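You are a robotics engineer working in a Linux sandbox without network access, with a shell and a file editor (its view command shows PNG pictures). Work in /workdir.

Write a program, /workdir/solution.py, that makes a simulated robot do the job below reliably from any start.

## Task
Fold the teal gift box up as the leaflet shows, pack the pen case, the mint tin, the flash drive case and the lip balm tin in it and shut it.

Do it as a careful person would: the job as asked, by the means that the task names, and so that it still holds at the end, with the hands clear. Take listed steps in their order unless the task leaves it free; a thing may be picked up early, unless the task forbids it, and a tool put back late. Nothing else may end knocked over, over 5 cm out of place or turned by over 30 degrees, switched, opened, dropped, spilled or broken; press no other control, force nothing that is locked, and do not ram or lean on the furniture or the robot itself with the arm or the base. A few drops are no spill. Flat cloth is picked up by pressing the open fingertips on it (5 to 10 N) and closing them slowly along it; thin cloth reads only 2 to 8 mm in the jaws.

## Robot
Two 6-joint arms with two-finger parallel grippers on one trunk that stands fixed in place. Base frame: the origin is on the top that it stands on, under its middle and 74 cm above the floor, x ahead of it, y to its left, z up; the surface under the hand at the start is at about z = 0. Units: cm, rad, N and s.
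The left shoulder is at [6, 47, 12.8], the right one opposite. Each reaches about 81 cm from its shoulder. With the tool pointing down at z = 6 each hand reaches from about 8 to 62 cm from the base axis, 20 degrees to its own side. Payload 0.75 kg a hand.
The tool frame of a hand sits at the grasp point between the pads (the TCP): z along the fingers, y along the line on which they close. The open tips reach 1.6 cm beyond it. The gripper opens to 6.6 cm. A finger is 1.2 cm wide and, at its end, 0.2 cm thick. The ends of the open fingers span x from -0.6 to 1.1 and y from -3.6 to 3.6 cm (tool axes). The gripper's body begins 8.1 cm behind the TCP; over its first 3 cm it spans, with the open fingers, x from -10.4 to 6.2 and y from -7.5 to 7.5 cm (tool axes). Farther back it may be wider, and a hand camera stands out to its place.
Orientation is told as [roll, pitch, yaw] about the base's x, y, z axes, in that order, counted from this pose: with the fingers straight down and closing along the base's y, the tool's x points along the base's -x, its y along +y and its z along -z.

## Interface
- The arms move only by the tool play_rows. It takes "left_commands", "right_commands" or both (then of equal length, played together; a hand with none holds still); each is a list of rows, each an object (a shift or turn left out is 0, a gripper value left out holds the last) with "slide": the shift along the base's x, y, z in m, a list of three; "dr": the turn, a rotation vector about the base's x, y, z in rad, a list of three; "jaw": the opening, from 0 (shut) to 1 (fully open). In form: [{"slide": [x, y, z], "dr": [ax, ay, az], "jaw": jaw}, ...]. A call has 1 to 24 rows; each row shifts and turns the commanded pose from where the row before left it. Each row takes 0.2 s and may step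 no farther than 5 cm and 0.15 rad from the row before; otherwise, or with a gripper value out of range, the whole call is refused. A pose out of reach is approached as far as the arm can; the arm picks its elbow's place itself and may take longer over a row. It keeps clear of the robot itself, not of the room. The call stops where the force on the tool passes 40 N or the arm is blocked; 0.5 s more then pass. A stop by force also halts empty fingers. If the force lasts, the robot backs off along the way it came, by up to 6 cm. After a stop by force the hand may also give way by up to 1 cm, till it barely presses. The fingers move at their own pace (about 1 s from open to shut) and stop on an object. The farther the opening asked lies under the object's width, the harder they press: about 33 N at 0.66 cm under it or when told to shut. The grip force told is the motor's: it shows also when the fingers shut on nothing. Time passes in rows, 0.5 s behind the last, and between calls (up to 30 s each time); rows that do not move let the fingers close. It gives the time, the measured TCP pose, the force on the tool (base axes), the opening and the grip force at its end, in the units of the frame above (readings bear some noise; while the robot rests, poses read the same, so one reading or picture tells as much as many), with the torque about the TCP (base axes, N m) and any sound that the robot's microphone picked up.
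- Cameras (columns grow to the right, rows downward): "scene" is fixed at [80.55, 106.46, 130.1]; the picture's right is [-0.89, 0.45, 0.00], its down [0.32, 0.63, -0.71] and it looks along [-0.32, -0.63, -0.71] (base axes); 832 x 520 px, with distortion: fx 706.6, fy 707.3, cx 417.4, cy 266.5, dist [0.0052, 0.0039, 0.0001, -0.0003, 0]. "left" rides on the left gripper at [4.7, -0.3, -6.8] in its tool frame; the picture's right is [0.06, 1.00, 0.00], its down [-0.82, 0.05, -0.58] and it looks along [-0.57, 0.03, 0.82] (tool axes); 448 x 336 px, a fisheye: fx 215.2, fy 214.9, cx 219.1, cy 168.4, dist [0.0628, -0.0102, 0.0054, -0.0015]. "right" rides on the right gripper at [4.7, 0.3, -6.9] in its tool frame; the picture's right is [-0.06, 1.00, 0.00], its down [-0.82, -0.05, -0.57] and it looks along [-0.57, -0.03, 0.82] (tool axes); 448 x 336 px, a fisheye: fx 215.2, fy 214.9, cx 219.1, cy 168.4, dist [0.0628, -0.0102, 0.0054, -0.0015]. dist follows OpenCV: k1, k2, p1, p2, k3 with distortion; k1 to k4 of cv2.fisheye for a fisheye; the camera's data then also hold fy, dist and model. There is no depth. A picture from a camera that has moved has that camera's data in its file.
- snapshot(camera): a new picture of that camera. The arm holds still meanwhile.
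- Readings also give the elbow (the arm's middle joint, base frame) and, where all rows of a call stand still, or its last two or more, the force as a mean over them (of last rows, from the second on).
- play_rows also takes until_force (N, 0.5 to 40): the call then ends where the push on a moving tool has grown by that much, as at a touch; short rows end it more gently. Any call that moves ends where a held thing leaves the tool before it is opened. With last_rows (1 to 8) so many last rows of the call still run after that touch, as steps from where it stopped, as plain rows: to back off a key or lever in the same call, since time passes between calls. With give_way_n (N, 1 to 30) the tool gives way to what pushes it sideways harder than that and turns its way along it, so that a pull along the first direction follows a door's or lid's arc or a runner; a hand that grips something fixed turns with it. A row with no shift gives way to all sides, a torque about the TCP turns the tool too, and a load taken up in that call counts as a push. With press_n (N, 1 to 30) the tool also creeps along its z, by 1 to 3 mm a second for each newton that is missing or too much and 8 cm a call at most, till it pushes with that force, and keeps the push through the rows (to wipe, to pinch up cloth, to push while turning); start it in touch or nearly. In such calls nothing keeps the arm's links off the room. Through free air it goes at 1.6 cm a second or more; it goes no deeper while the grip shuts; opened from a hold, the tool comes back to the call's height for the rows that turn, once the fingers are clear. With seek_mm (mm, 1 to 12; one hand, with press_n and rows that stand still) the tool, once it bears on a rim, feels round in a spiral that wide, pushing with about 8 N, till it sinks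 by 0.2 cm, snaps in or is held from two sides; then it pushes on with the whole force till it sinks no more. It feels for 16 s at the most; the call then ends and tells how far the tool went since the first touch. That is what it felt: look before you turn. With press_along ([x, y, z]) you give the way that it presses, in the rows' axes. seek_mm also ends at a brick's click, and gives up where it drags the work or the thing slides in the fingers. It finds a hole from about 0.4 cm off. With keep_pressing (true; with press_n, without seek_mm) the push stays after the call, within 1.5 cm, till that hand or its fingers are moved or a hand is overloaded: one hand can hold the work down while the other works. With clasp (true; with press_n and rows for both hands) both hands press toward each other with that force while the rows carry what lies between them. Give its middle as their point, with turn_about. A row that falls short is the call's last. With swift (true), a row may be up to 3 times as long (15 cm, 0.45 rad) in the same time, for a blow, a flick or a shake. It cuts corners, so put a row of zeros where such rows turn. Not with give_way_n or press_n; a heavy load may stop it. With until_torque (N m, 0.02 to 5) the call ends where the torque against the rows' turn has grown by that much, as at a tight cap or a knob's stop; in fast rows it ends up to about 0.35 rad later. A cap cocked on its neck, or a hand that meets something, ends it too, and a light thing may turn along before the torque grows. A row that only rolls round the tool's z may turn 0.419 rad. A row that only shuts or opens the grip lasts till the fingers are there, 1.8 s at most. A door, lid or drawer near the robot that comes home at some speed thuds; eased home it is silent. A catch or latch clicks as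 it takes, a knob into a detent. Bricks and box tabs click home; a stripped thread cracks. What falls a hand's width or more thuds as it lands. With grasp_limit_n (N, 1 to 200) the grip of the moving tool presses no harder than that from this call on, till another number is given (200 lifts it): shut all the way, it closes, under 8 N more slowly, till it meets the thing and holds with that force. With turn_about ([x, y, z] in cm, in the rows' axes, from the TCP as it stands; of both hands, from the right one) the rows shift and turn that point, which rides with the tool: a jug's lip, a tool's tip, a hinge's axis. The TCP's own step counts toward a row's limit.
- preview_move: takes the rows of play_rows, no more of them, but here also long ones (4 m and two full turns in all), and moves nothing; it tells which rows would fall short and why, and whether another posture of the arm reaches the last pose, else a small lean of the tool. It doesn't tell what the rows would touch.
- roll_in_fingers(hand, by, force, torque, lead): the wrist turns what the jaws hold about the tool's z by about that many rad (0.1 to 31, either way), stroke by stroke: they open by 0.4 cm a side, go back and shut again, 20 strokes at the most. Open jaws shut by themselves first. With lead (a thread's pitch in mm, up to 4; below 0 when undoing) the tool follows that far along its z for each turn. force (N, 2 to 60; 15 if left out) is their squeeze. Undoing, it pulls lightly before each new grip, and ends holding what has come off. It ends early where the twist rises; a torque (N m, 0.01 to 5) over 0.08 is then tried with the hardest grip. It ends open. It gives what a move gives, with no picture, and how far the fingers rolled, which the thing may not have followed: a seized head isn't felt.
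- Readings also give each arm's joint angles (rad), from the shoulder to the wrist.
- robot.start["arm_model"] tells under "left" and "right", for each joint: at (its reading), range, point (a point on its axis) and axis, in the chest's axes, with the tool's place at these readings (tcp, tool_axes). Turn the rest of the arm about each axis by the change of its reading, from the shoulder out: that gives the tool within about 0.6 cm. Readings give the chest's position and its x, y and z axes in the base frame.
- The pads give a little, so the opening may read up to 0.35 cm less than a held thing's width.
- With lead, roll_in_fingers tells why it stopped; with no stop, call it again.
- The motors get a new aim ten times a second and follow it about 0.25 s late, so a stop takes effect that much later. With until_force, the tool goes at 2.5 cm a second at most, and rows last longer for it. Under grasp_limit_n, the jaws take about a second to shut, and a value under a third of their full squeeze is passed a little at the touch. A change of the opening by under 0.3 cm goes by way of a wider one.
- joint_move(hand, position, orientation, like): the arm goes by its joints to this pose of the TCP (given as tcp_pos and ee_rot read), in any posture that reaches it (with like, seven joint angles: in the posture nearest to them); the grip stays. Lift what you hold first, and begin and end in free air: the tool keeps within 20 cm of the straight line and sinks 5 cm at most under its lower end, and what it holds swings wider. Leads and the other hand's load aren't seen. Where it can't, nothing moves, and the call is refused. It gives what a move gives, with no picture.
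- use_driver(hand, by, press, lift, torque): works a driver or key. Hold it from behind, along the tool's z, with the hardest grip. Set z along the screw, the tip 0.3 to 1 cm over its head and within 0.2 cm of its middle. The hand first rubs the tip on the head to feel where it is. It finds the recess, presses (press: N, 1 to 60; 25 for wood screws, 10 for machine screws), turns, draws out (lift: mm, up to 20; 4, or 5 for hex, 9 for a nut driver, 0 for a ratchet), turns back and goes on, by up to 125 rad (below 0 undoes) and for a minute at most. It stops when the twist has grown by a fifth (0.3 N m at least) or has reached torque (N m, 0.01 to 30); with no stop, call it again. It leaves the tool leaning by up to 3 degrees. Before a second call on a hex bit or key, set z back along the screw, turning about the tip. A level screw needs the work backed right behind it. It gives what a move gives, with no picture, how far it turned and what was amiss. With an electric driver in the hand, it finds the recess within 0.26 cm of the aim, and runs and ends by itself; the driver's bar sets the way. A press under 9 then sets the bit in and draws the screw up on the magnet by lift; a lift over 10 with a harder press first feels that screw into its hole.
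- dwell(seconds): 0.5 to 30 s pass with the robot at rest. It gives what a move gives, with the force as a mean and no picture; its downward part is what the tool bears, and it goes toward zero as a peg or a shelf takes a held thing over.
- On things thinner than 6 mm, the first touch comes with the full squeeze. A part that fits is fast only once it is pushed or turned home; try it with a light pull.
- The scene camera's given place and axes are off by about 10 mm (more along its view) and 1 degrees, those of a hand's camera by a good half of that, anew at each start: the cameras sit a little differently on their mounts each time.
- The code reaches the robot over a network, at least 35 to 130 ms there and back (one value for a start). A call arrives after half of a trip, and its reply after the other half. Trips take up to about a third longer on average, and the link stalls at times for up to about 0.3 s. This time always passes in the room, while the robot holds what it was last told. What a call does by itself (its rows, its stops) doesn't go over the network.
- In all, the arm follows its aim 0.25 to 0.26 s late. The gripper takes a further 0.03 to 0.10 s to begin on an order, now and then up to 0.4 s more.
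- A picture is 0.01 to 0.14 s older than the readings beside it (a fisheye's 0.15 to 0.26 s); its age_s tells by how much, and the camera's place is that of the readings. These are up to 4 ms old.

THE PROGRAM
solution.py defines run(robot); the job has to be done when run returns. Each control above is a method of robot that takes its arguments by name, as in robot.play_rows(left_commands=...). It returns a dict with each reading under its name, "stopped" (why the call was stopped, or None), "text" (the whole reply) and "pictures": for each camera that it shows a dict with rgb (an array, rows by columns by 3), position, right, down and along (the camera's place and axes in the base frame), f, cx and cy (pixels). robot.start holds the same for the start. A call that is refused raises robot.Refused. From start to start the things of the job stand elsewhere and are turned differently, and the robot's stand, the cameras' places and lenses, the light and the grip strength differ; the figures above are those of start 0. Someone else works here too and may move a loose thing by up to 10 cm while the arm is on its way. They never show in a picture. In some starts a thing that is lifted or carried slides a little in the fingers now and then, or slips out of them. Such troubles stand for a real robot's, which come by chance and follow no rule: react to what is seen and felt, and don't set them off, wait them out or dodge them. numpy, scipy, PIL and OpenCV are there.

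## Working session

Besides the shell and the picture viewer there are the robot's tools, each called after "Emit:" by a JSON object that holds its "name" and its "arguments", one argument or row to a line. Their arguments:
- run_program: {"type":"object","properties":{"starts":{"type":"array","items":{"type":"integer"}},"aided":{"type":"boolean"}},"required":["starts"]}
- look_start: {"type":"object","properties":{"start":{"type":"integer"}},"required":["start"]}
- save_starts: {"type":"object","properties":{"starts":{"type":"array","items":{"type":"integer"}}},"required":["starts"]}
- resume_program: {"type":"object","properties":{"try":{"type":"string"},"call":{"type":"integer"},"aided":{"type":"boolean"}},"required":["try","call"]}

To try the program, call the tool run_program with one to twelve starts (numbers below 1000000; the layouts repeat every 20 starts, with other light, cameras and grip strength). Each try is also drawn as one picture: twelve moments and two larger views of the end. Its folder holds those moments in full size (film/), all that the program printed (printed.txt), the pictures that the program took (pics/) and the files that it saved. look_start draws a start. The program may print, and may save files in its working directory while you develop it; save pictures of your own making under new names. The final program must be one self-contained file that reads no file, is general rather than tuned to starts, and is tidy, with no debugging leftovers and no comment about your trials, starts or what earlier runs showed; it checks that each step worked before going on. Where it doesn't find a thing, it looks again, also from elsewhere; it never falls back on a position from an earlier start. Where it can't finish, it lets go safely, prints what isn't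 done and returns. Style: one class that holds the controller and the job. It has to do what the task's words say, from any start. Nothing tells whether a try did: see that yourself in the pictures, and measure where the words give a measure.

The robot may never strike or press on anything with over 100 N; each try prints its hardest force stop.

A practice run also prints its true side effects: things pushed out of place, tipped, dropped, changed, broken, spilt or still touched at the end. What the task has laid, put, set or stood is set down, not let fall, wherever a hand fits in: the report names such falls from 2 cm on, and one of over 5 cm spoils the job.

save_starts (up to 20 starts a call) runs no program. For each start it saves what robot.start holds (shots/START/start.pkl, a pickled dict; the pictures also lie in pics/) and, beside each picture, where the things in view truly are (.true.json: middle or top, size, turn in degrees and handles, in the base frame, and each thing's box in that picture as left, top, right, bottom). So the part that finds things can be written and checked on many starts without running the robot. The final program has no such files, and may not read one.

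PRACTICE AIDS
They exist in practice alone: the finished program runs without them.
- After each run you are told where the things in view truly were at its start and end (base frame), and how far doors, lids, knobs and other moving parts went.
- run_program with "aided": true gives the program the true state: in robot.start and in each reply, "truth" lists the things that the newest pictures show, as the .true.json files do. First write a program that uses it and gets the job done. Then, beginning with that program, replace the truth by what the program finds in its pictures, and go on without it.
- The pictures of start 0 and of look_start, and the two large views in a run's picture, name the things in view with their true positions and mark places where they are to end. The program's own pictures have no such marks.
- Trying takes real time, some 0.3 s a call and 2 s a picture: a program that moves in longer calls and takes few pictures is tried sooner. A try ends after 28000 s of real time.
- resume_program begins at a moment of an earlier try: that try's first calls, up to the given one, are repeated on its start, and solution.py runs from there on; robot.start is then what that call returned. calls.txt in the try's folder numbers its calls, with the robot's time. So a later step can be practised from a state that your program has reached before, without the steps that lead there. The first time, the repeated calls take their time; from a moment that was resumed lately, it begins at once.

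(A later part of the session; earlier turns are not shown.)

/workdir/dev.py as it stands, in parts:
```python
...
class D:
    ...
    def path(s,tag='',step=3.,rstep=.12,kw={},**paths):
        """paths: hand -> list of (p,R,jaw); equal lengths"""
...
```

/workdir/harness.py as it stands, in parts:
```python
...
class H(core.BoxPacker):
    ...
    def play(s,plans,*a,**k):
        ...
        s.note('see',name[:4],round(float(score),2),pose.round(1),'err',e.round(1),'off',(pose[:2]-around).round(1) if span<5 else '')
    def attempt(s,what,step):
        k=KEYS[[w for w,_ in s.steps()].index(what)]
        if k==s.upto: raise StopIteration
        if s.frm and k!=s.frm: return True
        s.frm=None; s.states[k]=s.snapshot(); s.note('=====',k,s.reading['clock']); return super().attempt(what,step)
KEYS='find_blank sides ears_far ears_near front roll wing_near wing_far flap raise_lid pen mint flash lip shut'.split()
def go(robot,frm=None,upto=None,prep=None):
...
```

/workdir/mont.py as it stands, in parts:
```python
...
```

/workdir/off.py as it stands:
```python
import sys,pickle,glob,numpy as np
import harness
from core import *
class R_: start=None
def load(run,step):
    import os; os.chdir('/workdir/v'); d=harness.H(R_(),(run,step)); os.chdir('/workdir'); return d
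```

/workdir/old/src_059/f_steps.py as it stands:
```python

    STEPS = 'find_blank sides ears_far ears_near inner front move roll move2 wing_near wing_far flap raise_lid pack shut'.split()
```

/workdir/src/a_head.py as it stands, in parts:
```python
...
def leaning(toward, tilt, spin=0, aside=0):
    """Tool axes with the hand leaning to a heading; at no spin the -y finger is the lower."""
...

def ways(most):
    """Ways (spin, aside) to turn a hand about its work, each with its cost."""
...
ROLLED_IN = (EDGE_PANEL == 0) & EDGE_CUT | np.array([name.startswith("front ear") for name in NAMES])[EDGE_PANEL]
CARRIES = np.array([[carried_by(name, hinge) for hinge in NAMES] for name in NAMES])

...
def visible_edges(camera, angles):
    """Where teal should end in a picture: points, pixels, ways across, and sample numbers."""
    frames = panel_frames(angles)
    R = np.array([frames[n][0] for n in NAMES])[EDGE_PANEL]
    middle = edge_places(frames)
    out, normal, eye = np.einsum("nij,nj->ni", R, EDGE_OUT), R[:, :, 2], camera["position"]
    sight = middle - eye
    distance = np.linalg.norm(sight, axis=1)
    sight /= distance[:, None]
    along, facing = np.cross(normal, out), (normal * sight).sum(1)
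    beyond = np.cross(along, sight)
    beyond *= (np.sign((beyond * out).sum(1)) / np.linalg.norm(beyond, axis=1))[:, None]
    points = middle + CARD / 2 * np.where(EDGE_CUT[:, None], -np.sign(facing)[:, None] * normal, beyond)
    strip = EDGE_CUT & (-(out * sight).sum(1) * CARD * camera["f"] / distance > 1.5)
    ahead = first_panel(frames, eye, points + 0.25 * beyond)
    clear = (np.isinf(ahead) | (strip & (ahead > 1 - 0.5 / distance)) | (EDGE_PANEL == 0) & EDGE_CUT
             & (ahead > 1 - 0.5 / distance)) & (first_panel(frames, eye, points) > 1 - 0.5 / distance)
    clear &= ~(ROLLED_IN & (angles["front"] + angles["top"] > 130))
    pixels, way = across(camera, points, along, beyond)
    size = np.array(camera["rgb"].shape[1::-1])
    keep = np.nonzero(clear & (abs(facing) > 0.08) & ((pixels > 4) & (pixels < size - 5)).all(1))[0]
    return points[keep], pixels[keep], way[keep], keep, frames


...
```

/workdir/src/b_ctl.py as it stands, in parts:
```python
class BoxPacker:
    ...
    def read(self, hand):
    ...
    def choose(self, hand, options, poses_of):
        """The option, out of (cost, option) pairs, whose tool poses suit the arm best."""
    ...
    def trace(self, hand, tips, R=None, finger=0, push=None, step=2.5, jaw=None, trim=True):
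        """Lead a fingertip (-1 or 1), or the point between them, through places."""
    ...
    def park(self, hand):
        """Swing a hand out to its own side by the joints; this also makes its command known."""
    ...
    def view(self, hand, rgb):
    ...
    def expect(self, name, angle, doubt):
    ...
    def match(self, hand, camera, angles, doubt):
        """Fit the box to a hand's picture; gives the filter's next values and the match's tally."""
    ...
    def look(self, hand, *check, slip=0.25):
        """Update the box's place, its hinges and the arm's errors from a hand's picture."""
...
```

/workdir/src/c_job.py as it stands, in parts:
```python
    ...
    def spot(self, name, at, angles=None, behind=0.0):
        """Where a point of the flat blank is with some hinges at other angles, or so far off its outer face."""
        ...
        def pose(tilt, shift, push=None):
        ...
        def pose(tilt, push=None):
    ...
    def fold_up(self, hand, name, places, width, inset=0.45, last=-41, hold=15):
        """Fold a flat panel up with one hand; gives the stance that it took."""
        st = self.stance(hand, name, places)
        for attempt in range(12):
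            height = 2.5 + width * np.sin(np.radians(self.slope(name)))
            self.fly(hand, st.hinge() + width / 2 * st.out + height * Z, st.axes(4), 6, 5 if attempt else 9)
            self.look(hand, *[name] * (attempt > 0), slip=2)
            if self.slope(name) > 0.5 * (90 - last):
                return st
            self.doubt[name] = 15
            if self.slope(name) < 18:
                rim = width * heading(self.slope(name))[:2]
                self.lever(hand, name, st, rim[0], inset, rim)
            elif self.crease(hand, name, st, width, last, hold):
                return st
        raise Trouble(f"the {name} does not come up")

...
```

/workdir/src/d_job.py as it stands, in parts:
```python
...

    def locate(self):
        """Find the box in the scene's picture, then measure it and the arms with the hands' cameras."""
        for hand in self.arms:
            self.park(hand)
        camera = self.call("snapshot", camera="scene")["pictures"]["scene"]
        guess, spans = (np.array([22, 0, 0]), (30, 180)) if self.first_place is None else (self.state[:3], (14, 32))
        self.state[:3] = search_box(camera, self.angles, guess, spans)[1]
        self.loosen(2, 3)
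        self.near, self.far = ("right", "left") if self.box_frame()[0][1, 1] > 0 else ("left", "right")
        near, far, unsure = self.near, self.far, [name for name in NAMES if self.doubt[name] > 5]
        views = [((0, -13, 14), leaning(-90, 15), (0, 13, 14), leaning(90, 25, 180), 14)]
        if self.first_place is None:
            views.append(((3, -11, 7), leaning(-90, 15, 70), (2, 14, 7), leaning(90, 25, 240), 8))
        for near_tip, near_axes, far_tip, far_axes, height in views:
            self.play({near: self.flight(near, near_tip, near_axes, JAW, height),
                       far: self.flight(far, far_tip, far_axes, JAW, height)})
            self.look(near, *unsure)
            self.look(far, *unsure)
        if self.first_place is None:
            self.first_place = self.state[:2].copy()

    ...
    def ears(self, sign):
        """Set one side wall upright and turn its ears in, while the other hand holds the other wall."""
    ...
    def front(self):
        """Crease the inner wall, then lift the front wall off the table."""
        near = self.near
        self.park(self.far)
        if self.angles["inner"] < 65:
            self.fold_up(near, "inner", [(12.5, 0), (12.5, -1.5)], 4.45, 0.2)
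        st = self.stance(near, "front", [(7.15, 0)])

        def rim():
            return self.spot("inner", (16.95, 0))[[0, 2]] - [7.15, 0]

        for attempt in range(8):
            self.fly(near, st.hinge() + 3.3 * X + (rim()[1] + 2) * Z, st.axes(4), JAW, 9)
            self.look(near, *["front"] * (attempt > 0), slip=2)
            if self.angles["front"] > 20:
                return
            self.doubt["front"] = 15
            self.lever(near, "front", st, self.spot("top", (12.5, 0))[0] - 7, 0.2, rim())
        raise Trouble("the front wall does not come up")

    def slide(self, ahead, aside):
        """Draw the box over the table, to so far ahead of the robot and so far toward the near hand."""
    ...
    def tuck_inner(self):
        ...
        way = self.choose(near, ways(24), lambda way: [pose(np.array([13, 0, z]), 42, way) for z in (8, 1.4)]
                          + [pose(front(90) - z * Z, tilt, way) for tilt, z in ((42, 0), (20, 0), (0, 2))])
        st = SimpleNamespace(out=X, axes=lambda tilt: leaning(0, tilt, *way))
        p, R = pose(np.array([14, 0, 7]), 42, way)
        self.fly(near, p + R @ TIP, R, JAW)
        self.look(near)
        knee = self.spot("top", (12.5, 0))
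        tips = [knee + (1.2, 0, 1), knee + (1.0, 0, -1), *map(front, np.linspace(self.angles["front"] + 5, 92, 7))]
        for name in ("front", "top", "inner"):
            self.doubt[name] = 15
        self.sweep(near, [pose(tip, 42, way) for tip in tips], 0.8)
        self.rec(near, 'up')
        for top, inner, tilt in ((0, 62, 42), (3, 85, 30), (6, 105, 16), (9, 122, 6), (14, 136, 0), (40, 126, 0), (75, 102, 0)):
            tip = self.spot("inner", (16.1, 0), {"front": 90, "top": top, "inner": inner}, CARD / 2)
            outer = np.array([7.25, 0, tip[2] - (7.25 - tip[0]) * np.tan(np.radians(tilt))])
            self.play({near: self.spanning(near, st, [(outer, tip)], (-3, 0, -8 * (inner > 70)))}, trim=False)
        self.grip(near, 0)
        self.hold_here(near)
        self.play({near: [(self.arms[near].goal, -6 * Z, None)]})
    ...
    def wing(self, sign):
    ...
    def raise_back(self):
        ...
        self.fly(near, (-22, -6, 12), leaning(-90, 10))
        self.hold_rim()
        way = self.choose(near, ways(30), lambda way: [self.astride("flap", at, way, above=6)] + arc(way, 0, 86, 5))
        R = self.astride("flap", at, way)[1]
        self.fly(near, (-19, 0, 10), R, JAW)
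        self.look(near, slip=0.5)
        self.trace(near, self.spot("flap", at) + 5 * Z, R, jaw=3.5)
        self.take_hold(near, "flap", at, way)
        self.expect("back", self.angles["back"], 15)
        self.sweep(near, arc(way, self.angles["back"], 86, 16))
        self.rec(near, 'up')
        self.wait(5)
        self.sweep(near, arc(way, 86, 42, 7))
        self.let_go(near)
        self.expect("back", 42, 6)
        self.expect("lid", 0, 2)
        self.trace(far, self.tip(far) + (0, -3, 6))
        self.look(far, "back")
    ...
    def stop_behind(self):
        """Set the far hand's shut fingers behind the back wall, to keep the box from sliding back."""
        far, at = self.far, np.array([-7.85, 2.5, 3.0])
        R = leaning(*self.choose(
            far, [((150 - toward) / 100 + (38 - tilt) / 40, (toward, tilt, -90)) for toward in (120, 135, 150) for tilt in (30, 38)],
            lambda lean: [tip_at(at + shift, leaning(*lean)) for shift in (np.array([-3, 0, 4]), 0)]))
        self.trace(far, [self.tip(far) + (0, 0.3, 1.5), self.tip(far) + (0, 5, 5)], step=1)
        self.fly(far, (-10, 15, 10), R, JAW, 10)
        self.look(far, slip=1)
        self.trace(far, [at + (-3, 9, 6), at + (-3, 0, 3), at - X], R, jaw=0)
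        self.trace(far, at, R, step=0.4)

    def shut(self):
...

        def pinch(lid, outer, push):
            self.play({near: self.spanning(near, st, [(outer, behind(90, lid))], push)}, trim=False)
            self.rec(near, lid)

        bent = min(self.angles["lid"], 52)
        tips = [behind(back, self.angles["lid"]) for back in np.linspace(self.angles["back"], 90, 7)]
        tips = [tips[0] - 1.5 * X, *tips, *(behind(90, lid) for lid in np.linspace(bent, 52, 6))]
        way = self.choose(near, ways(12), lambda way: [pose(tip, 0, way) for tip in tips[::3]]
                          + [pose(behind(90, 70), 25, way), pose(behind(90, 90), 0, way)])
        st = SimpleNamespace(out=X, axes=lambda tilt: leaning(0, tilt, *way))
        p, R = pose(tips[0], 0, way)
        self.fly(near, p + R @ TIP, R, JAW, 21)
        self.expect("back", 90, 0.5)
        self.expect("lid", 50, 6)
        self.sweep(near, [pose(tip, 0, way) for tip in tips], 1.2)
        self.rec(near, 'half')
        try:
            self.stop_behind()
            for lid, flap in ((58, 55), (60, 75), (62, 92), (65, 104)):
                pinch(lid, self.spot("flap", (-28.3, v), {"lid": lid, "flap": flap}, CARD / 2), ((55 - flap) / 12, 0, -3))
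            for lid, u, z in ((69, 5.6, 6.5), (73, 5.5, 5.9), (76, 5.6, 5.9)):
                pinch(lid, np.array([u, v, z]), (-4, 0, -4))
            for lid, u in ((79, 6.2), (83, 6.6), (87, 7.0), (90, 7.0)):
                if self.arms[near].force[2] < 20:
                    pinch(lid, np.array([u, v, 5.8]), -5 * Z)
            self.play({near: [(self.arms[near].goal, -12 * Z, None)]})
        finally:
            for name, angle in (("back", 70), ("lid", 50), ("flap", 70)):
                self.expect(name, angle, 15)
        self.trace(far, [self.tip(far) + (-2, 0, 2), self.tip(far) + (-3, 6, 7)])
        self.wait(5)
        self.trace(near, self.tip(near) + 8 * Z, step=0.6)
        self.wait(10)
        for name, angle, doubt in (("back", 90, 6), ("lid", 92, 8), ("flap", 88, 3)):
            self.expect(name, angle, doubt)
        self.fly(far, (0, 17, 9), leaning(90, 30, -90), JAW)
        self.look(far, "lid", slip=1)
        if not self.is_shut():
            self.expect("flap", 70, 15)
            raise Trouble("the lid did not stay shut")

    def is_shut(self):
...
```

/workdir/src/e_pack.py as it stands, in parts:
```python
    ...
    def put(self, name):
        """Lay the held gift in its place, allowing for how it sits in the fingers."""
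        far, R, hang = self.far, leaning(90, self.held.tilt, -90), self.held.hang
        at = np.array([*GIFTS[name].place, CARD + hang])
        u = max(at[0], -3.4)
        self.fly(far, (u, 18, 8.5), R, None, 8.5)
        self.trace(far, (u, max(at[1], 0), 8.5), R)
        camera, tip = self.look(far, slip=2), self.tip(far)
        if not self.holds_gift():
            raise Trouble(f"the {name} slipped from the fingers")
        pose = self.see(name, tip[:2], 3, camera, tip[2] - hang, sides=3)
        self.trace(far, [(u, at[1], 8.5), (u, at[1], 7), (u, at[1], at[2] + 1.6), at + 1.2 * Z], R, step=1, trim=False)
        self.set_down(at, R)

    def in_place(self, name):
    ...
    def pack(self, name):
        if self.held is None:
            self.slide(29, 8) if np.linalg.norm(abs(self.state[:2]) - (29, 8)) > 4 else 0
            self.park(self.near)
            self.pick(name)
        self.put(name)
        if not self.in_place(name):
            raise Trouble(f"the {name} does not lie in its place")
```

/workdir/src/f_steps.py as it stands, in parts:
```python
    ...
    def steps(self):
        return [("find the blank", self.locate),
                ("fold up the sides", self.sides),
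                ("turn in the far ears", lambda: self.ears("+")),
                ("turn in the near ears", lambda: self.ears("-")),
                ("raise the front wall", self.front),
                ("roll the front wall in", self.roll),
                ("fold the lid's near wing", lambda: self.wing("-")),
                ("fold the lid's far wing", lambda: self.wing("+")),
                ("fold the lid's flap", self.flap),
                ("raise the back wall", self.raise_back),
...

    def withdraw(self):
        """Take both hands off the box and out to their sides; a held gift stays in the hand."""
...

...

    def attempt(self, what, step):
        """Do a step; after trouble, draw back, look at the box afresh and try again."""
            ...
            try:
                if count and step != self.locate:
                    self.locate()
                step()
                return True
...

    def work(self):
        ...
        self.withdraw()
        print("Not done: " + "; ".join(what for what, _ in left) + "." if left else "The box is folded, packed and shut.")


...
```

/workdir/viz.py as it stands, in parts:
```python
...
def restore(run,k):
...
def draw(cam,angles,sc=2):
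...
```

Emit:
{"name": "resume_program", "arguments": {
  "try": "056_start0",
  "call": 433,
  "aided": true
}}

```text
start 0: the program ran to its end; ended at 1474 s after 394 calls; force stops 0; side effects: none; picture: runs/060_start0/film.png
truly, at the start (base frame, cm): teal gift box middle [30.0, -12.0, 0.2], turned 90.0 degrees; pen case middle [23.4, 33.9, 1.4], turned -22.0 degrees; teal gift box inside top [29.8, -12.0, 0.3], turned 90.0 degrees; mint tin middle [16.7, 28.5, 1.3], turned -22.0 degrees; flash drive case middle [24.7, 25.4, 1.4], turned -22.0 degrees; lip balm tin middle [17.9, 19.8, 1.4], turned -22.0 degrees; teal gift box left front ear middle [39.7, -24.0, 0.2], turned to -0.0 degrees (shut 90.0, open 0.0); teal gift box left side middle [30.0, -24.0, 0.2], turned to 0.0 degrees (shut 90.0, open 0.0); teal gift box left back ear middle [20.5, -24.0, 0.2], turned to 0.0 degrees (shut 90.0, open 0.0); gift tray middle [20.5, 26.5, 0.6], turned -22.0 degrees; teal gift box front wall middle [39.5, -12.0, 0.2], turned to -0.0 degrees (shut 90.0, open 0.0); teal gift box wall top middle [42.2, -12.0, 0.2], turned to -0.0 degrees (shut 90.0, open 0.0); teal gift box inner wall middle [44.8, -12.0, 0.2], turned to 0.0 degrees (shut 90.0, open 0.0); teal gift box left lid wing middle [11.1, -23.0, 0.2], turned to 0.0 degrees (shut 90.0, open 0.0); teal gift box back wall middle [20.4, -12.0, 0.2], turned to -0.0 degrees (shut 90.0, open 0.0)
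truly, at the end (base frame, cm): teal gift box middle [33.9, -8.9, 0.2], turned 86.0 degrees; teal gift box inside top [33.7, -8.9, 0.3], turned 86.0 degrees; gift tray middle [20.5, 26.5, 0.6], turned -22.0 degrees; teal gift box left side middle [33.2, -18.5, 2.5], turned to 89.7 degrees (shut 90.0, open 0.0); teal gift box left lid wing middle [32.7, -17.9, 2.7], turned to 95.0 degrees (shut 90.0, open 0.0); teal gift box lid middle [33.2, -8.8, 4.5], turned to 95.3 degrees (shut 90.0, open 0.0); teal gift box wall top middle [40.7, -9.4, 4.9], turned to 78.6 degrees (shut 90.0, open 0.0); teal gift box back wall middle [26.7, -8.3, 2.5], turned to 87.5 degrees (shut 90.0, open 0.0); teal gift box inner wall middle [40.4, -9.4, 2.7], turned to 101.0 degrees (shut 90.0, open 0.0); teal gift box lid flap middle [39.9, -9.4, 2.3], turned to 83.6 degrees (shut 90.0, open 0.0); teal gift box front wall middle [41.1, -9.4, 2.5], turned to 89.6 degrees (shut 90.0, open 0.0)
truly, parts that move: teal gift box left front ear turns from 90 (shut) to 0 (open) degrees: -0 at the start, -0 to -0 on the way, -0 at the end; teal gift box left side turns from 90 (shut) to 0 (open) degrees: 0 at the start, 0 to 89.8 on the way, 89.7 at the end; teal gift box left back ear turns from 90 (shut) to 0 (open) degrees: 0 at the start, 0 to 90.1 on the way, 89.7 at the end; teal gift box front wall turns from 90 (shut) to 0 (open) degrees: -0 at the start, -0 to 90.5 on the way, 89.6 at the end; teal gift box wall top turns from 90 (shut) to 0 (open) degrees: -0 at the start, -0 to 79.6 on the way, 78.6 at the end; teal gift box inner wall turns from 90 (shut) to 0 (open) degrees: 0 at the start, 0 to 101 on the way, 101 at the end; teal gift box left lid wing turns from 90 (shut) to 0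 (open) degrees: 0 at the start, 0 to 95.4 on the way, 95 at the end; teal gift box back wall turns from 90 (shut) to 0 (open) degrees: -0 at the start, -0 to 90.5 on the way, 87.5 at the end
Trying to shut the box: the lid did not stay shut.
Trying to shut the box: the lid did not stay shut.
Trying to shut the box: the lid did not stay shut.
Trying to shut the box: the lid did not stay shut.
Not done: shut the box.
```

```bash
cd /workdir; S=pen ./L 1
```

```text
## runs/060_start0
433 ===== pen 816.0
434 slide  back=41
439 look r  122/128 d [-0.01 -0.2   0.23] back=40~2(41) 
443 touch right 0.14 [ 0.6 -0.9  4.6]
448 look r  120/125 d [-1.04  0.65  0.09] back=37~2(36) 
453 see pen  0.32 [-6.  42.3 63.5] err [ 0.1 -0.3 -3.7] off 
456 see pen  0.68 [-6.  42.6 67.4] err [ 0.1 -0.   0.2] off 
457 choose 1.0 (np.float64(337.4), 24, -90)
461 see pen  0.73 [-5.9 42.5 68.1] err [ 0.1 -0.2  0.9] off 
469 grip 0.73 0.77 [-0. -0. -0.] [-0.  0.  0.] 3.03 
474 look l  105/110 d [-0.14  0.09  0.06] back=36~2(36) 
474 see pen  0.58 [-3.5  0.1 -1.3] err [-0.3 -0.6 -0.7] off [ 0.  -0.1]
482 put 0.08 [-0.  -0.3  0.3] [ 1. -3.  5.] 3.03 
487 look l  179/192 d [-0.01  0.06  0.03]  
487 see pen  0.67 [-4.7 -0.1 -1.3] err [-0.5 -0.4 -0.5] off [-0.1 -0.1]
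487 ===== mint 889.9
492 see mint 0.69 [-13.1  37.4 -22.6] err [-0.  -0.1  0.2] off 
493 choose 1.0 (np.float64(247.4), 24, -90)
497 see mint 0.75 [-13.2  37.1 -21.2] err [-0.2 -0.4  1.6] off 
504 grip 0.9 0.71 [ 0.  -0.1 -0.1] [-0. -0. -0.] 5.51 
510 look l  125/130 d [ 0.   -0.05  0.03]  
510 see mint 0.8 [ 1.4 -0.  -0.6] err [-0.2 -0.5  0.2] off [0.1 0. ]
519 put -0.0 [-0.1 -0.3  0.4] [ 3. -8. 12.] 5.51 
524 look l  167/189 d [-0.41 -0.2   0.05]  ['lid']
524 see mint 0.87 [ 0.9 -5.8 -0.6] err [-0.5 -0.3 -0.1] off [-0.3 -0.4]
524 ===== flash 946.1
529 see flas 0.65 [ -5.7  33.8 -21.9] err [-0.  -0.2  0.6] off 
530 choose 1.0 (np.float64(68.1), 24, -90)
533 see flas 0.76 [ -5.7  33.7 -22.6] err [-0.  -0.3 -0.1] off 
539 grip 0.96 0.6 [-0.1 -0.1 -0.2] [-1. -0.  0.] 5.32 
544 look l  118/126 d [-0.07  0.18 -0.04]  
544 see flas 0.79 [1.3 0.2 2. ] err [-0.3 -0.4  1.3] off [ 0.1 -0. ]
553 put 0.08 [-0.  -0.2  0.4] [ 3. -3.  8.] 5.32 
555 set_down  box[31.3, -8.3, 0.2, 90.0, 0]
558 look l  185/195 d [-0.24 -0.07  0.02]  
558 see flas 0.89 [ 1.2 -0.6  0. ] err [-0.3 -0.4 -0.2] off [-0.  -0.3]
558 ===== lip 984.2
563 see lip  0.38 [-13.4  28.    0. ] err [-0.2 -0.4 21.8] off 
564 choose 1.0 (np.float64(0.0), 24, -90)
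567 see lip  0.58 [-13.4  28.1   0. ] err [-0.2 -0.3 21.8] off 
575 grip 0.84 0.94 [-0.1 -0.   0.1] [-1.  2.  2.] 4.84 
580 look l  62/71 d [-0.01  0.07 -0.05]  
580 see lip  0.6 [1.2 5.6 0. ] err [ -0.4  -0.4 -68.3] off [-0.   0.1]
589 put 0.01 [-0.  -0.2  0.4] [-0.  1.  5.] 4.84 
594 look l  85/85 d [-0.16 -0.02  0.  ]  
594 see lip  0.62 [1.3 5.1 0. ] err [ -0.4  -0.5 -67.9] off [-0.1 -0.1]
594 ===== shut 1026.4
595 choose 1.0 (90, 48, -90)
598 look l  189/199 d [ 0.05  0.13 -0.06]  
600 rim [4.03 8.67 5.03] [-0.  -0.  -0.1] [ 3.  1. 19.] 3.97 
601 choose -0.32 (0, np.float64(0.0))
605 shut  lid=50 box[31.4, -8.3, 0.2, 90.0, 0]
605 half [-0.2  0.1  0.1] [-6. -7. -1.] 6.58 
606 choose 0.65 (135, 30, -90)
610 stop_behind  box[31.6, -8.2, 0.2, 89.0, 0]
612 look l  77/111 d [-0.78  0.09 -0.  ]  ['be+', 'back']
613 stop_behind  be-=90 back=90
614 stop_behind  box[32.0, -8.2, 0.2, 90.0, 0]
615 58 [ 0.   0.2 -0. ] [ 8.  7. 13.] 6.36 
616   TXT ['stopped in row 3 (right hand): the held thing left the tool; the commanded pose is now the measured one']
616 go on 2 {'left': array([ 0.1,  1.3, -1.3]), 'right': array([3.1, 3.5, 2.2])}
617 play  lid=62 flap=79
617 60 [-0.2  0.  -0.2] [7. 5. 2.] 4.88 
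618 62 [-0.2  0.3  1.1] [3. 2. 3.] 4.4 
619 65 [-0.3  0.3  1.2] [-7. -8.  0.] 3.91 
620 69 [-0.2  0.2  1. ] [-7. -7. -0.] 3.91 
621 73 [-0.2  0.1  1. ] [-5. -5. -0.] 3.52 
622 76 [-0.2 -0.1 -0.5] [14. 11.  1.] 3.22 
623 79 [-0.2 -0.3 -0.8] [7. 8. 1.] 3.24 
624 83 [-0.2 -0.3 -0.7] [6. 8. 2.] 3.41 
625 87 [-0.1 -0.1 -0.6] [4. 7. 1.] 3.69 
626 90 [ 0.1 -0.  -0.4] [4. 6. 2.] 3.69 
637 look l  178/200 d [-1.49  0.1  -0.03] back=88~2(88) lid=29~2(95) ['front']
637 TROUBLE the lid did not stay shut
653 look r  184/241 d [-2.38 -1.02  0.01] flap=5~8(85) ['back', 'w+', 'lid']
655 look l  177/248 d [-0.15  0.36  0.08] flap=5~8(85) ['w-', 'back', 'w+', 'lid']
656 choose 1.0 (90, 48, -90)
659 look l  127/152 d [ 0.11 -0.09  0.02] flap=5~8(85) ['be-', 'w-', 'back', 'lid']
661 rim [3.94 8.51 5.03] [-0.  -0.  -0.1] [ 5. -3. 18.] 3.94 
662 choose -0.1 (180, np.float64(0.0))
664 shut  top=78
664 half [-0.   0.1  0.1] [-4. -6. -1.] 6.56 
665 choose 1.0 (150, 38, -90)
666 stop_behind  box[32.9, -8.4, 0.2, 88.0, 0]
671 look l  153/185 d [ 0.23  0.31 -0.08] lid=90~3(95) flap=5~8(84) ['be+']
674 58 [-0.  -0.1 -0.4] [6. 8. 0.] 5.49 
675 60 [-0.3  0.  -0.2] [-6. -6. -2.] 4.97 
676 62 [-0.5  0.1 -0.3] [-7. -8. -2.] 4.4 
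677 65 [-0.7  0.2 -0.2] [-9. -8. -2.] 4.01 
678 69 [-0.6  0.2 -0.3] [-11.  -9.  -1.] 3.8 
679 73 [-0.6  0.1 -0.3] [-10.  -8.  -1.] 3.47 
680 76 [-0.7  0.3 -0.4] [11. 10.  0.] 3.06 
681 79 [ 0.  -0.2 -0.6] [ 9.  9. -0.] 3.39 
682 83 [-0.1 -0.1 -0.6] [ 7.  8. -1.] 3.37 
683 87 [-0.3 -0.1 -0.6] [ 5.  8. -1.] 3.67 
684 90 [-0.2 -0.1 -0.5] [4. 7. 1.] 3.68 
694 look l  180/196 d [-0.51  0.05 -0.07] back=88~2(88) lid=32~2(95) 
694 TROUBLE the lid did not stay shut
710 look r BAD 130/241 d [-2.38 -2.96 -0.02] flap=70~15(84) ['back', 'lid', 'w+', 'base', 's-']
710 look r  182/243 d [ 0.01 -0.28  0.04] flap=27~8(84) ['back', 'w+', 'lid']
712 look l  171/267 d [0.06 0.13 0.03] flap=27~8(84) ['flap', 'w-', 'back', 'lid', 'w+']
713 choose 1.0 (90, 48, -90)
716 look l  124/150 d [ 0.   -0.03  0.05] flap=27~8(84) ['be-', 'w-', 'back', 'lid']
718 rim [3.95 8.55 4.99] [-0.  -0.  -0.1] [ 4. -2. 18.] 4.01 
719 choose -0.26 (180, np.float64(0.0))
722 half [-0.1  0.2  0.1] [-5. -7. -1.] 6.54 
723 choose 1.0 (150, 38, -90)
729 look l  154/183 d [ 0.21  0.22 -0.03] lid=90~3(95) flap=27~8(84) ['be+']
732 58 [-0.1 -0.  -0.3] [6. 8. 1.] 5.47 
733 60 [-0.3  0.1 -0.2] [-6. -6. -3.] 4.98 
734 62 [-0.6  0.2 -0.2] [-8. -8. -2.] 4.37 
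735 65 [-0.7  0.2 -0.3] [-9. -9. -2.] 3.97 
736 69 [-0.6  0.2 -0.3] [-9. -9. -1.] 3.84 
737 73 [-0.7  0.3 -0.3] [-9. -9. -0.] 3.53 
738 76 [-0.6  0.3 -0.4] [11. 10. -1.] 3.11 
739 79 [-0.  -0.2 -0.6] [ 9.  9. -0.] 3.33 
740 83 [-0.2 -0.1 -0.6] [ 8.  8. -0.] 3.33 
741 87 [-0.3 -0.  -0.6] [5. 7. 1.] 3.6 
742 90 [-0.2 -0.2 -0.4] [4. 7. 1.] 3.6 
752 look l  178/198 d [-0.74 -0.09 -0.05] back=88~2(88) lid=31~2(95) 
752 TROUBLE the lid did not stay shut
768 look r BAD 123/234 d [-2.46 -2.89 -0.02] flap=5~8(84) ['back', 'lid', 'w+', 'base', 's-']
768 look r  183/245 d [-0.47 -0.2  -0.01] flap=5~8(84) ['back', 'w+', 'lid']
770 look l  181/256 d [-0.07  0.09  0.12] flap=5~8(84) ['w-', 'back', 'w+', 'lid']
771 choose 1.0 (90, 48, -90)
774 look l  127/151 d [0.05 0.1  0.05] flap=5~8(84) ['be-', 'w-', 'back', 'lid']
776 rim [3.96 8.65 5.23] [-0.1  0.  -0.1] [ 3.  1. 18.] 3.95 
777 choose -0.08 (180, np.float64(0.0))
780 half [-0.  -0.1  0.1] [-6. -7. -2.] 6.6 
781 choose 1.0 (150, 38, -90)
787 look l  151/179 d [ 0.08  0.01 -0.07] lid=91~3(95) flap=5~8(83) ['be+']
790 58 [-0.1 -0.  -0.4] [6. 9. 1.] 5.35 
791 60 [-0.4 -0.1 -0.2] [-6. -7. -1.] 4.89 
792 62 [-0.5  0.  -0.3] [-7. -8. -2.] 4.42 
793 65 [-0.6  0.2 -0.2] [-8. -9. -1.] 4.0 
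794 69 [-0.5  0.2 -0.3] [-3. -2. -0.] 3.8 
795 73 [-0.6  0.2 -0.4] [-8. -7. -0.] 3.51 
796 76 [-0.6  0.3 -0.4] [11. 10. -1.] 3.1 
797 79 [ 0.1 -0.1 -0.6] [ 9. 10.  0.] 3.36 
798 83 [-0.1 -0.2 -0.5] [ 7.  8. -0.] 3.37 
799 87 [-0.2 -0.1 -0.6] [ 5.  7. -0.] 3.63 
800 90 [-0.2 -0.2 -0.4] [5. 7. 0.] 3.64 
804 shut  top=79
810 look l  177/198 d [-0.77  0.03 -0.09] back=88~2(88) lid=31~2(95) 
810 TROUBLE the lid did not stay shut
826 ===== end 1473.8
827 final {'fe-': 90, 's-': 90, 'be-': 90, 'front': 90, 'top': 79, 'inner': 101, 'w-': 95, 'back': 88, 'lid': 95, 's+': 90, 'be+': 89, 'fe+': 90, 'w+'
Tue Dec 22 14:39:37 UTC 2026
```

```bash
cd /workdir; cat viz.py | head -40; python3 mont.py v/m.png 3 1 runs/060_start0/p637l.png runs/060_start0/p612l.png runs/060_start0/p653r.png runs/060_start0/p474l.png runs/060_start0/p580l.png runs/060_start0/p594l.png; grep -n "^62[6-9]\|^63[0-7]" runs/060_start0/log.txt | cut -c1-150
```

```text
from off import *
def restore(run,k):
    import os
    P=pickle.load(open(glob.glob(f'/workdir/runs/{run}*/pics.pkl')[0],'rb')); P=[p for p in P if p[0]==k][0]
    os.chdir('/workdir/v'); d=harness.H.__new__(harness.H); d.__dict__.update(P[3]); d.f=sys.stdout; d.pics=[]; os.chdir('/workdir')
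    return d,P[1],P[2]
def draw(cam,angles,sc=2):
    im=cv2.resize(cam['rgb'][:,:,::-1],None,fx=sc,fy=sc,interpolation=cv2.INTER_CUBIC)
    px=visible_edges(cam,angles)[1]
    for p in px: cv2.circle(im,tuple(((p+.5)*sc).astype(int)),1,(0,0,255),-1)
    return im
91:626 shut r e[ 0.1 -0.  -0.4] F[4 6 2] back=90 lid=93 be+=93 flap=87
92:626 90 [ 0.1 -0.  -0.4] [4. 6. 2.] 3.69 
93:627 attempt r e[-0.1 -0.1 -0.4] F[-2 -4  0] back=88 lid=95 be+=90 flap=85
94:628 shut l e[ 0.1 -0.6  1.4] F[ 2 -8  0] 
95:629 wait 
96:630 shut r e[ 0.1 -0.1  1.2] F[ 3  4 -2] 
97:631 wait 
98:635 shut l e[ 0.2 -0.2  0.6] F[ 1 -2  3] 
99:637 look l  178/200 d [-1.49  0.1  -0.03] back=88~2(88) lid=29~2(95) ['front']
100:637 TROUBLE the lid did not stay shut
```

View /workdir/v/m.png

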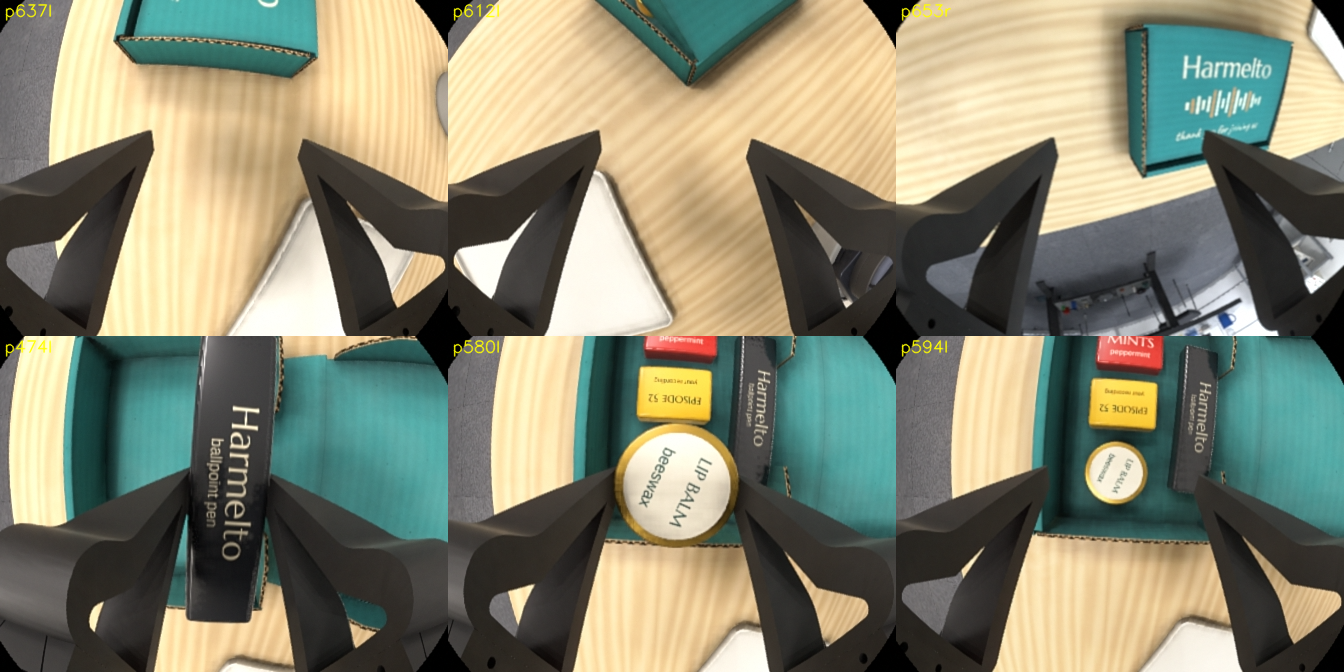

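```bash
cd /workdir; cat > v/chk.py <<'E'
import sys; sys.path.insert(0,'/workdir')
from viz import *
ims=[]
for k in (637,653,655,659,671):
    d,h,cam=restore('060_start0',k)
    for a in (27,49,60,71,82,93):
        f=d.match(h,cam,{**d.angles,'lid':a,'back':88,'flap':85},{**d.doubt,'lid':8,'flap':2})
        print(k,a,round(f.angles['lid']),f.tally,f.score,f.astray)
    old=d.state; c2=d.view(h,cam['rgb']); d.state=f.state; ims.append(draw(d.view(h,cam['rgb']),f.angles,1))
cv2.imwrite('v/m.png',np.hstack(ims[:4]))
E
python3 v/chk.py
```

```text
637 27 29 (np.int64(176), np.int64(200)) 328 {'front'}
637 49 49 (np.int64(175), np.int64(201)) 324 {'front'}
637 60 60 (np.int64(175), np.int64(200)) 325 {'front'}
637 71 71 (np.int64(176), np.int64(200)) 328 {'front'}
637 82 81 (np.int64(178), np.int64(210)) 324 {'back ear+', 'front'}
637 93 93 (np.int64(175), np.int64(209)) 316 {'back ear+', 'front'}
653 27 27 (np.int64(185), np.int64(247)) 308 {'lid', 'back', 'flap', 'wing+'}
653 49 46 (np.int64(168), np.int64(275)) 229 {'lid', 'back', 'wing+', 'wing-'}
653 60 94 (np.int64(286), np.int64(301)) 557 set()
653 71 94 (np.int64(286), np.int64(301)) 557 set()
653 82 94 (np.int64(287), np.int64(301)) 560 set()
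653 93 94 (np.int64(285), np.int64(301)) 554 set()
655 27 21 (np.int64(183), np.int64(273)) 276 {'lid', 'back', 'flap', 'wing-'}
655 49 49 (np.int64(154), np.int64(262)) 200 {'lid', 'back', 'wing+', 'wing-'}
655 60 93 (np.int64(286), np.int64(300)) 558 set()
655 71 93 (np.int64(284), np.int64(300)) 552 set()
655 82 93 (np.int64(285), np.int64(300)) 555 set()
655 93 93 (np.int64(286), np.int64(300)) 558 set()
659 27 29 (np.int64(126), np.int64(153)) 225 {'lid', 'back', 'flap', 'wing-'}
659 49 65 (np.int64(241), np.int64(283)) 440 {'wing-'}
659 60 69 (np.int64(246), np.int64(293)) 445 {'wing-'}
659 71 92 (np.int64(297), np.int64(307)) 584 set()
659 82 92 (np.int64(297), np.int64(307)) 584 set()
659 93 92 (np.int64(298), np.int64(307)) 587 set()
671 27 27 (np.int64(112), np.int64(137)) 199 {'lid', 'back', 'wing-'}
671 49 53 (np.int64(113), np.int64(139)) 200 {'lid', 'back', 'wing-'}
671 60 63 (np.int64(115), np.int64(145)) 200 {'lid', 'back ear+', 'back', 'wing-'}
671 71 93 (np.int64(143), np.int64(162)) 267 {'back ear+'}
671 82 93 (np.int64(143), np.int64(163)) 266 {'back ear+'}
671 93 93 (np.int64(143), np.int64(163)) 266 {'back ear+'}
```

View /workdir/v/m.png

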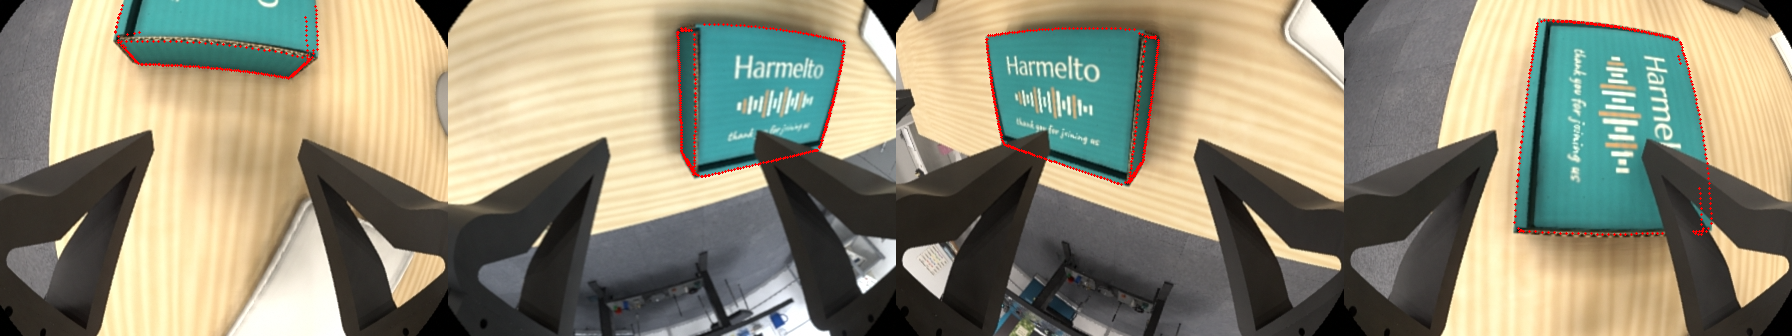

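```bash
cd /workdir; awk '$1>=605 && $1<=627' runs/060_start0/log.txt | cut -c1-150; grep -n "^61[5-8] " runs/060_start0/calls.txt | cut -c1-300
```

```text
605 shut  lid=50 box[31.4, -8.3, 0.2, 90.0, 0]
605 half [-0.2  0.1  0.1] [-6. -7. -1.] 6.58 
606 choose 0.65 (135, 30, -90)
610 stop_behind  box[31.6, -8.2, 0.2, 89.0, 0]
612 look l  77/111 d [-0.78  0.09 -0.  ]  ['be+', 'back']
613 stop_behind  be-=90 back=90
614 stop_behind  box[32.0, -8.2, 0.2, 90.0, 0]
615 shut r e[ 0.   0.2 -0. ] F[ 8  7 13] back=90 lid=57 flap=49 box[32.2, -8.2, 0.1, 89.0, 0]
615 58 [ 0.   0.2 -0. ] [ 8.  7. 13.] 6.36 
616   TXT ['stopped in row 3 (right hand): the held thing left the tool; the commanded pose is now the measured one']
616 go on 2 {'left': array([ 0.1,  1.3, -1.3]), 'right': array([3.1, 3.5, 2.2])}
617 play  lid=62 flap=79
617 60 [-0.2  0.  -0.2] [7. 5. 2.] 4.88 
618 shut r e[-0.2  0.3  1.1] F[3 2 3] back=88 lid=60 flap=86
618 62 [-0.2  0.3  1.1] [3. 2. 3.] 4.4 
619 shut r e[-0.3  0.3  1.2] F[-7 -8  0] lid=63 flap=100
619 65 [-0.3  0.3  1.2] [-7. -8.  0.] 3.91 
620 shut r e[-0.2  0.2  1. ] F[-8 -7  0] back=88 lid=68 flap=102
620 69 [-0.2  0.2  1. ] [-7. -7. -0.] 3.91 
621 shut r e[-0.2  0.1  1. ] F[-5 -5  0] lid=71 flap=106 box[32.1, -8.4, 0.2, 89.0, 0]
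621 73 [-0.2  0.1  1. ] [-5. -5. -0.] 3.52 
622 shut r e[-0.2 -0.1 -0.5] F[14 11  1] lid=82 flap=103 box[32.0, -8.5, 0.2, 88.0, 0]
622 76 [-0.2 -0.1 -0.5] [14. 11.  1.] 3.22 
623 shut r e[-0.2 -0.3 -0.8] F[8 8 1] lid=86 be+=89 flap=91
623 79 [-0.2 -0.3 -0.8] [7. 8. 1.] 3.24 
624 shut r e[-0.2 -0.3 -0.7] F[6 8 2] lid=89 flap=90 box[32.5, -8.6, 0.2, 87.0, 0]
624 83 [-0.2 -0.3 -0.7] [6. 8. 2.] 3.41 
625 shut r e[-0.1 -0.1 -0.6] F[4 7 1] back=88 lid=92 s+=89 be+=91 flap=88 box[32.9, -8.5, 0.2, 87.0, 0]
625 87 [-0.1 -0.1 -0.6] [4. 7. 1.] 3.69 
626 shut r e[ 0.1 -0.  -0.4] F[4 6 2] back=90 lid=93 be+=93 flap=87
626 90 [ 0.1 -0.  -0.4] [4. 6. 2.] 3.69 
627 attempt r e[-0.1 -0.1 -0.4] F[-2 -4  0] back=88 lid=95 be+=90 flap=85
615:615 1069.9 s play_rows
616:616 1071.5 s play_rows
617:617 1072.2 s play_rows
618:618 1073.7 s play_rows
```

```bash
cd /workdir; python3 - <<'E'
def sub(f,*pairs):
    s=open(f'src/{f}.py').read()
    for a,b in zip(pairs[::2],pairs[1::2]):
        assert s.count(a)==1,(f,a,s.count(a)); s=s.replace(a,b)
    open(f'src/{f}.py','w').write(s)
open('ed.py','w').write('''def sub(f,*pairs):
    p=f'/workdir/src/{f}.py' if '/' not in f else f
    s=open(p).read()
    for a,b in zip(pairs[::2],pairs[1::2]):
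        assert s.count(a)==1,(f,a,s.count(a)); s=s.replace(a,b)
    open(p,'w').write(s)
''')
sub('a_head','''CARRIES = np''','''BACK_EARS = np.array([name.startswith("back ear") for name in NAMES])[EDGE_PANEL]
CARRIES = np''','''    clear &= ~(ROLLED_IN & (angles["front"] + angles["top"] > 130))
''','''    clear &= ~(ROLLED_IN & (angles["front"] + angles["top"] > 130) | BACK_EARS & (angles["back"] > 80))
''')
sub('d_job','''        self.fly(far, (-10, 15, 10), R, JAW, 10)
        self.look(far, slip=1)
        self.trace(far, [at + (-3, 9, 6), at + (-3, 0, 3), at - X], R, jaw=0)
''','''        self.fly(far, (-11, 15, 10), R, JAW, 10)
        self.trace(far, at + (-4, 2, 6), R)
        self.look(far, slip=1)
        self.trace(far, [at + (-3, 0, 3), at - X], R, jaw=0, step=1)
''',
'''        way = self.choose(near, ways(12), lambda way: [pose(tip, 0, way) for tip in tips[::3]]
''','''        way = self.choose(near, [(cost + (way[0] == 0), way) for cost, way in ways(12)],
                          lambda way: [pose(tip, 0, way) for tip in tips[::3]]
''',
'''        try:
            self.stop_behind()
            for lid, flap in ((58, 55), (60, 75), (62, 92), (65, 104)):
                pinch(lid, self.spot("flap", (-28.3, v), {"lid": lid, "flap": flap}, CARD / 2), ((55 - flap) / 12, 0, -3))
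            for lid, u, z in ((69, 5.6, 6.5), (73, 5.5, 5.9), (76, 5.6, 5.9)):
                pinch(lid, np.array([u, v, z]), (-4, 0, -4))
            for lid, u in ((79, 6.2), (83, 6.6), (87, 7.0), (90, 7.0)):
                if self.arms[near].force[2] < 20:
                    pinch(lid, np.array([u, v, 5.8]), -5 * Z)
            self.play({near: [(self.arms[near].goal, -12 * Z, None)]})
        finally:
            for name, angle in (("back", 70), ("lid", 50), ("flap", 70)):
                self.expect(name, angle, 15)
''','''        self.stop_behind()
        for lid, flap in ((58, 55), (60, 75), (62, 92), (65, 104)):
            pinch(lid, self.spot("flap", (-28.3, v), {"lid": lid, "flap": flap}, CARD / 2), ((55 - flap) / 12, 0, -3))
        for lid, u, z in ((69, 5.6, 6.5), (73, 5.5, 5.9), (76, 5.6, 5.9)):
            pinch(lid, np.array([u, v, z]), (-4, 0, -4))
        for lid, u in ((79, 6.2), (83, 6.6), (87, 7.0), (90, 7.0)):
            if self.arms[near].force[2] < 20:
                pinch(lid, np.array([u, v, 5.8]), -5 * Z)
        self.play({near: [(self.arms[near].goal, -8 * Z, None)]})
''',
'''        self.fly(far, (0, 17, 9), leaning(90, 30, -90), JAW)
        self.look(far, "lid", slip=1)
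        if not self.is_shut():
            self.expect("flap", 70, 15)
''','''        self.park(near)
        self.fly(far, (0, 15, 14), leaning(90, 25, 180), JAW)
        self.look(far, "lid", slip=1.5)
        if not self.is_shut():
''',
'''        self.expect("back", self.angles["back"], 15)
''','',
'''        for name in ("front", "top", "inner"):
            self.doubt[name] = 15
''','',
'''            self.doubt["front"] = 15
''','',
'''views = [((0, -13, 14), leaning(-90, 15), (0, 13, 14), leaning(90, 25, 180), 14)]''','''views = [((0, -15, 14), leaning(-90, 15), (0, 15, 14), leaning(90, 25, 180), 14)]''',
'''    def locate(self):''','''    def locate(self, *unsure):''',
'''        near, far, unsure = self.near, self.far, [name for name in NAMES if self.doubt[name] > 5]
''','''        near, far = self.near, self.far
        self.doubt.update(dict.fromkeys(unsure, 10))
''')
s=open('src/c_job.py').read().replace("            self.doubt[name] = 15\n","").replace("        self.doubt[name] = 15\n",""); open('src/c_job.py','w').write(s)
sub('e_pack','''sides=3)
        self.trace(far, [(u, at[1], 8.5)''','''sides=3)
        if pose is not None:
            at[1] -= pose[1] - tip[1]
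        self.trace(far, [(u, at[1], 8.5)''',
'''            self.slide(29, 8) if np.linalg.norm(abs(self.state[:2]) - (29, 8)) > 4 else 0
''','''            if np.linalg.norm(abs(self.state[:2]) - (29, 8)) > 4:
                self.slide(29, 8)
''')
s=open('src/f_steps.py').read()
a=s.index('        return [("find'); b=s.index('    def withdraw')
s=s[:a]+'''        """What is to be done, how, and which hinges are left in doubt if it fails."""
        return [("find the blank", self.locate, []),
                ("fold up the sides", self.sides, ["side-", "side+"]),
                ("turn in the far ears", lambda: self.ears("+"), ["side+", "back ear+", "front ear+"]),
                ("turn in the near ears", lambda: self.ears("-"), ["side-", "back ear-", "front ear-"]),
                ("raise the front wall", self.front, ["front", "inner"]),
                ("roll the front wall in", self.roll, ["front", "top", "inner"]),
                ("fold the lid's near wing", lambda: self.wing("-"), ["wing-"]),
                ("fold the lid's far wing", lambda: self.wing("+"), ["wing+"]),
                ("fold the lid's flap", self.flap, ["flap"]),
                ("raise the back wall", self.raise_back, ["back", "lid"]),
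                *((f"pack the {name}", lambda name=name: self.pack(name), []) for name in GIFTS),
                ("shut the box", self.shut, ["back", "lid", "flap"])]

'''+s[b:]
s=s.replace("def attempt(self, what, step):","def attempt(self, what, step, hinges):").replace("self.locate()\n                step","self.locate(*hinges)\n                step").replace('what for what, _ in left','step[0] for step in left')
open('src/f_steps.py','w').write(s)
sub('/workdir/harness.py','def attempt(s,what,step):','def attempt(s,what,step,hinges):','[w for w,_ in s.steps()]','[w[0] for w in s.steps()]','super().attempt(what,step)','super().attempt(what,step,hinges)')
E
cat > solution.py <<'E'
import sys; sys.path.insert(0,'/workdir')
import harness
def run(robot): harness.go(robot)
E
cat > Q <<'E'
#!/bin/bash
# brief view of the n newest runs
cd /workdir; for d in $(ls -d runs/* | tail -${1:-1}); do echo "## $d: $(grep ===== $d/log.txt | awk '{printf "%s@%s/%d ", $3,$1,$4}')"; grep -E "TROUBLE|BAD|TXT|^[0-9]+ final" $d/log.txt | grep -v "left the tool" | cut -c1-${W:-190} | head -${N:-14}; grep -A30 Traceback $d/printed.txt | tail -6; done; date
E
chmod +x Q
```

```text
Traceback (most recent call last):
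  File "<stdin>", line 103, in <module>
  File "<stdin>", line 2, in sub
FileNotFoundError: [Errno 2] No such file or directory: 'src//workdir/harness.py.py'
```

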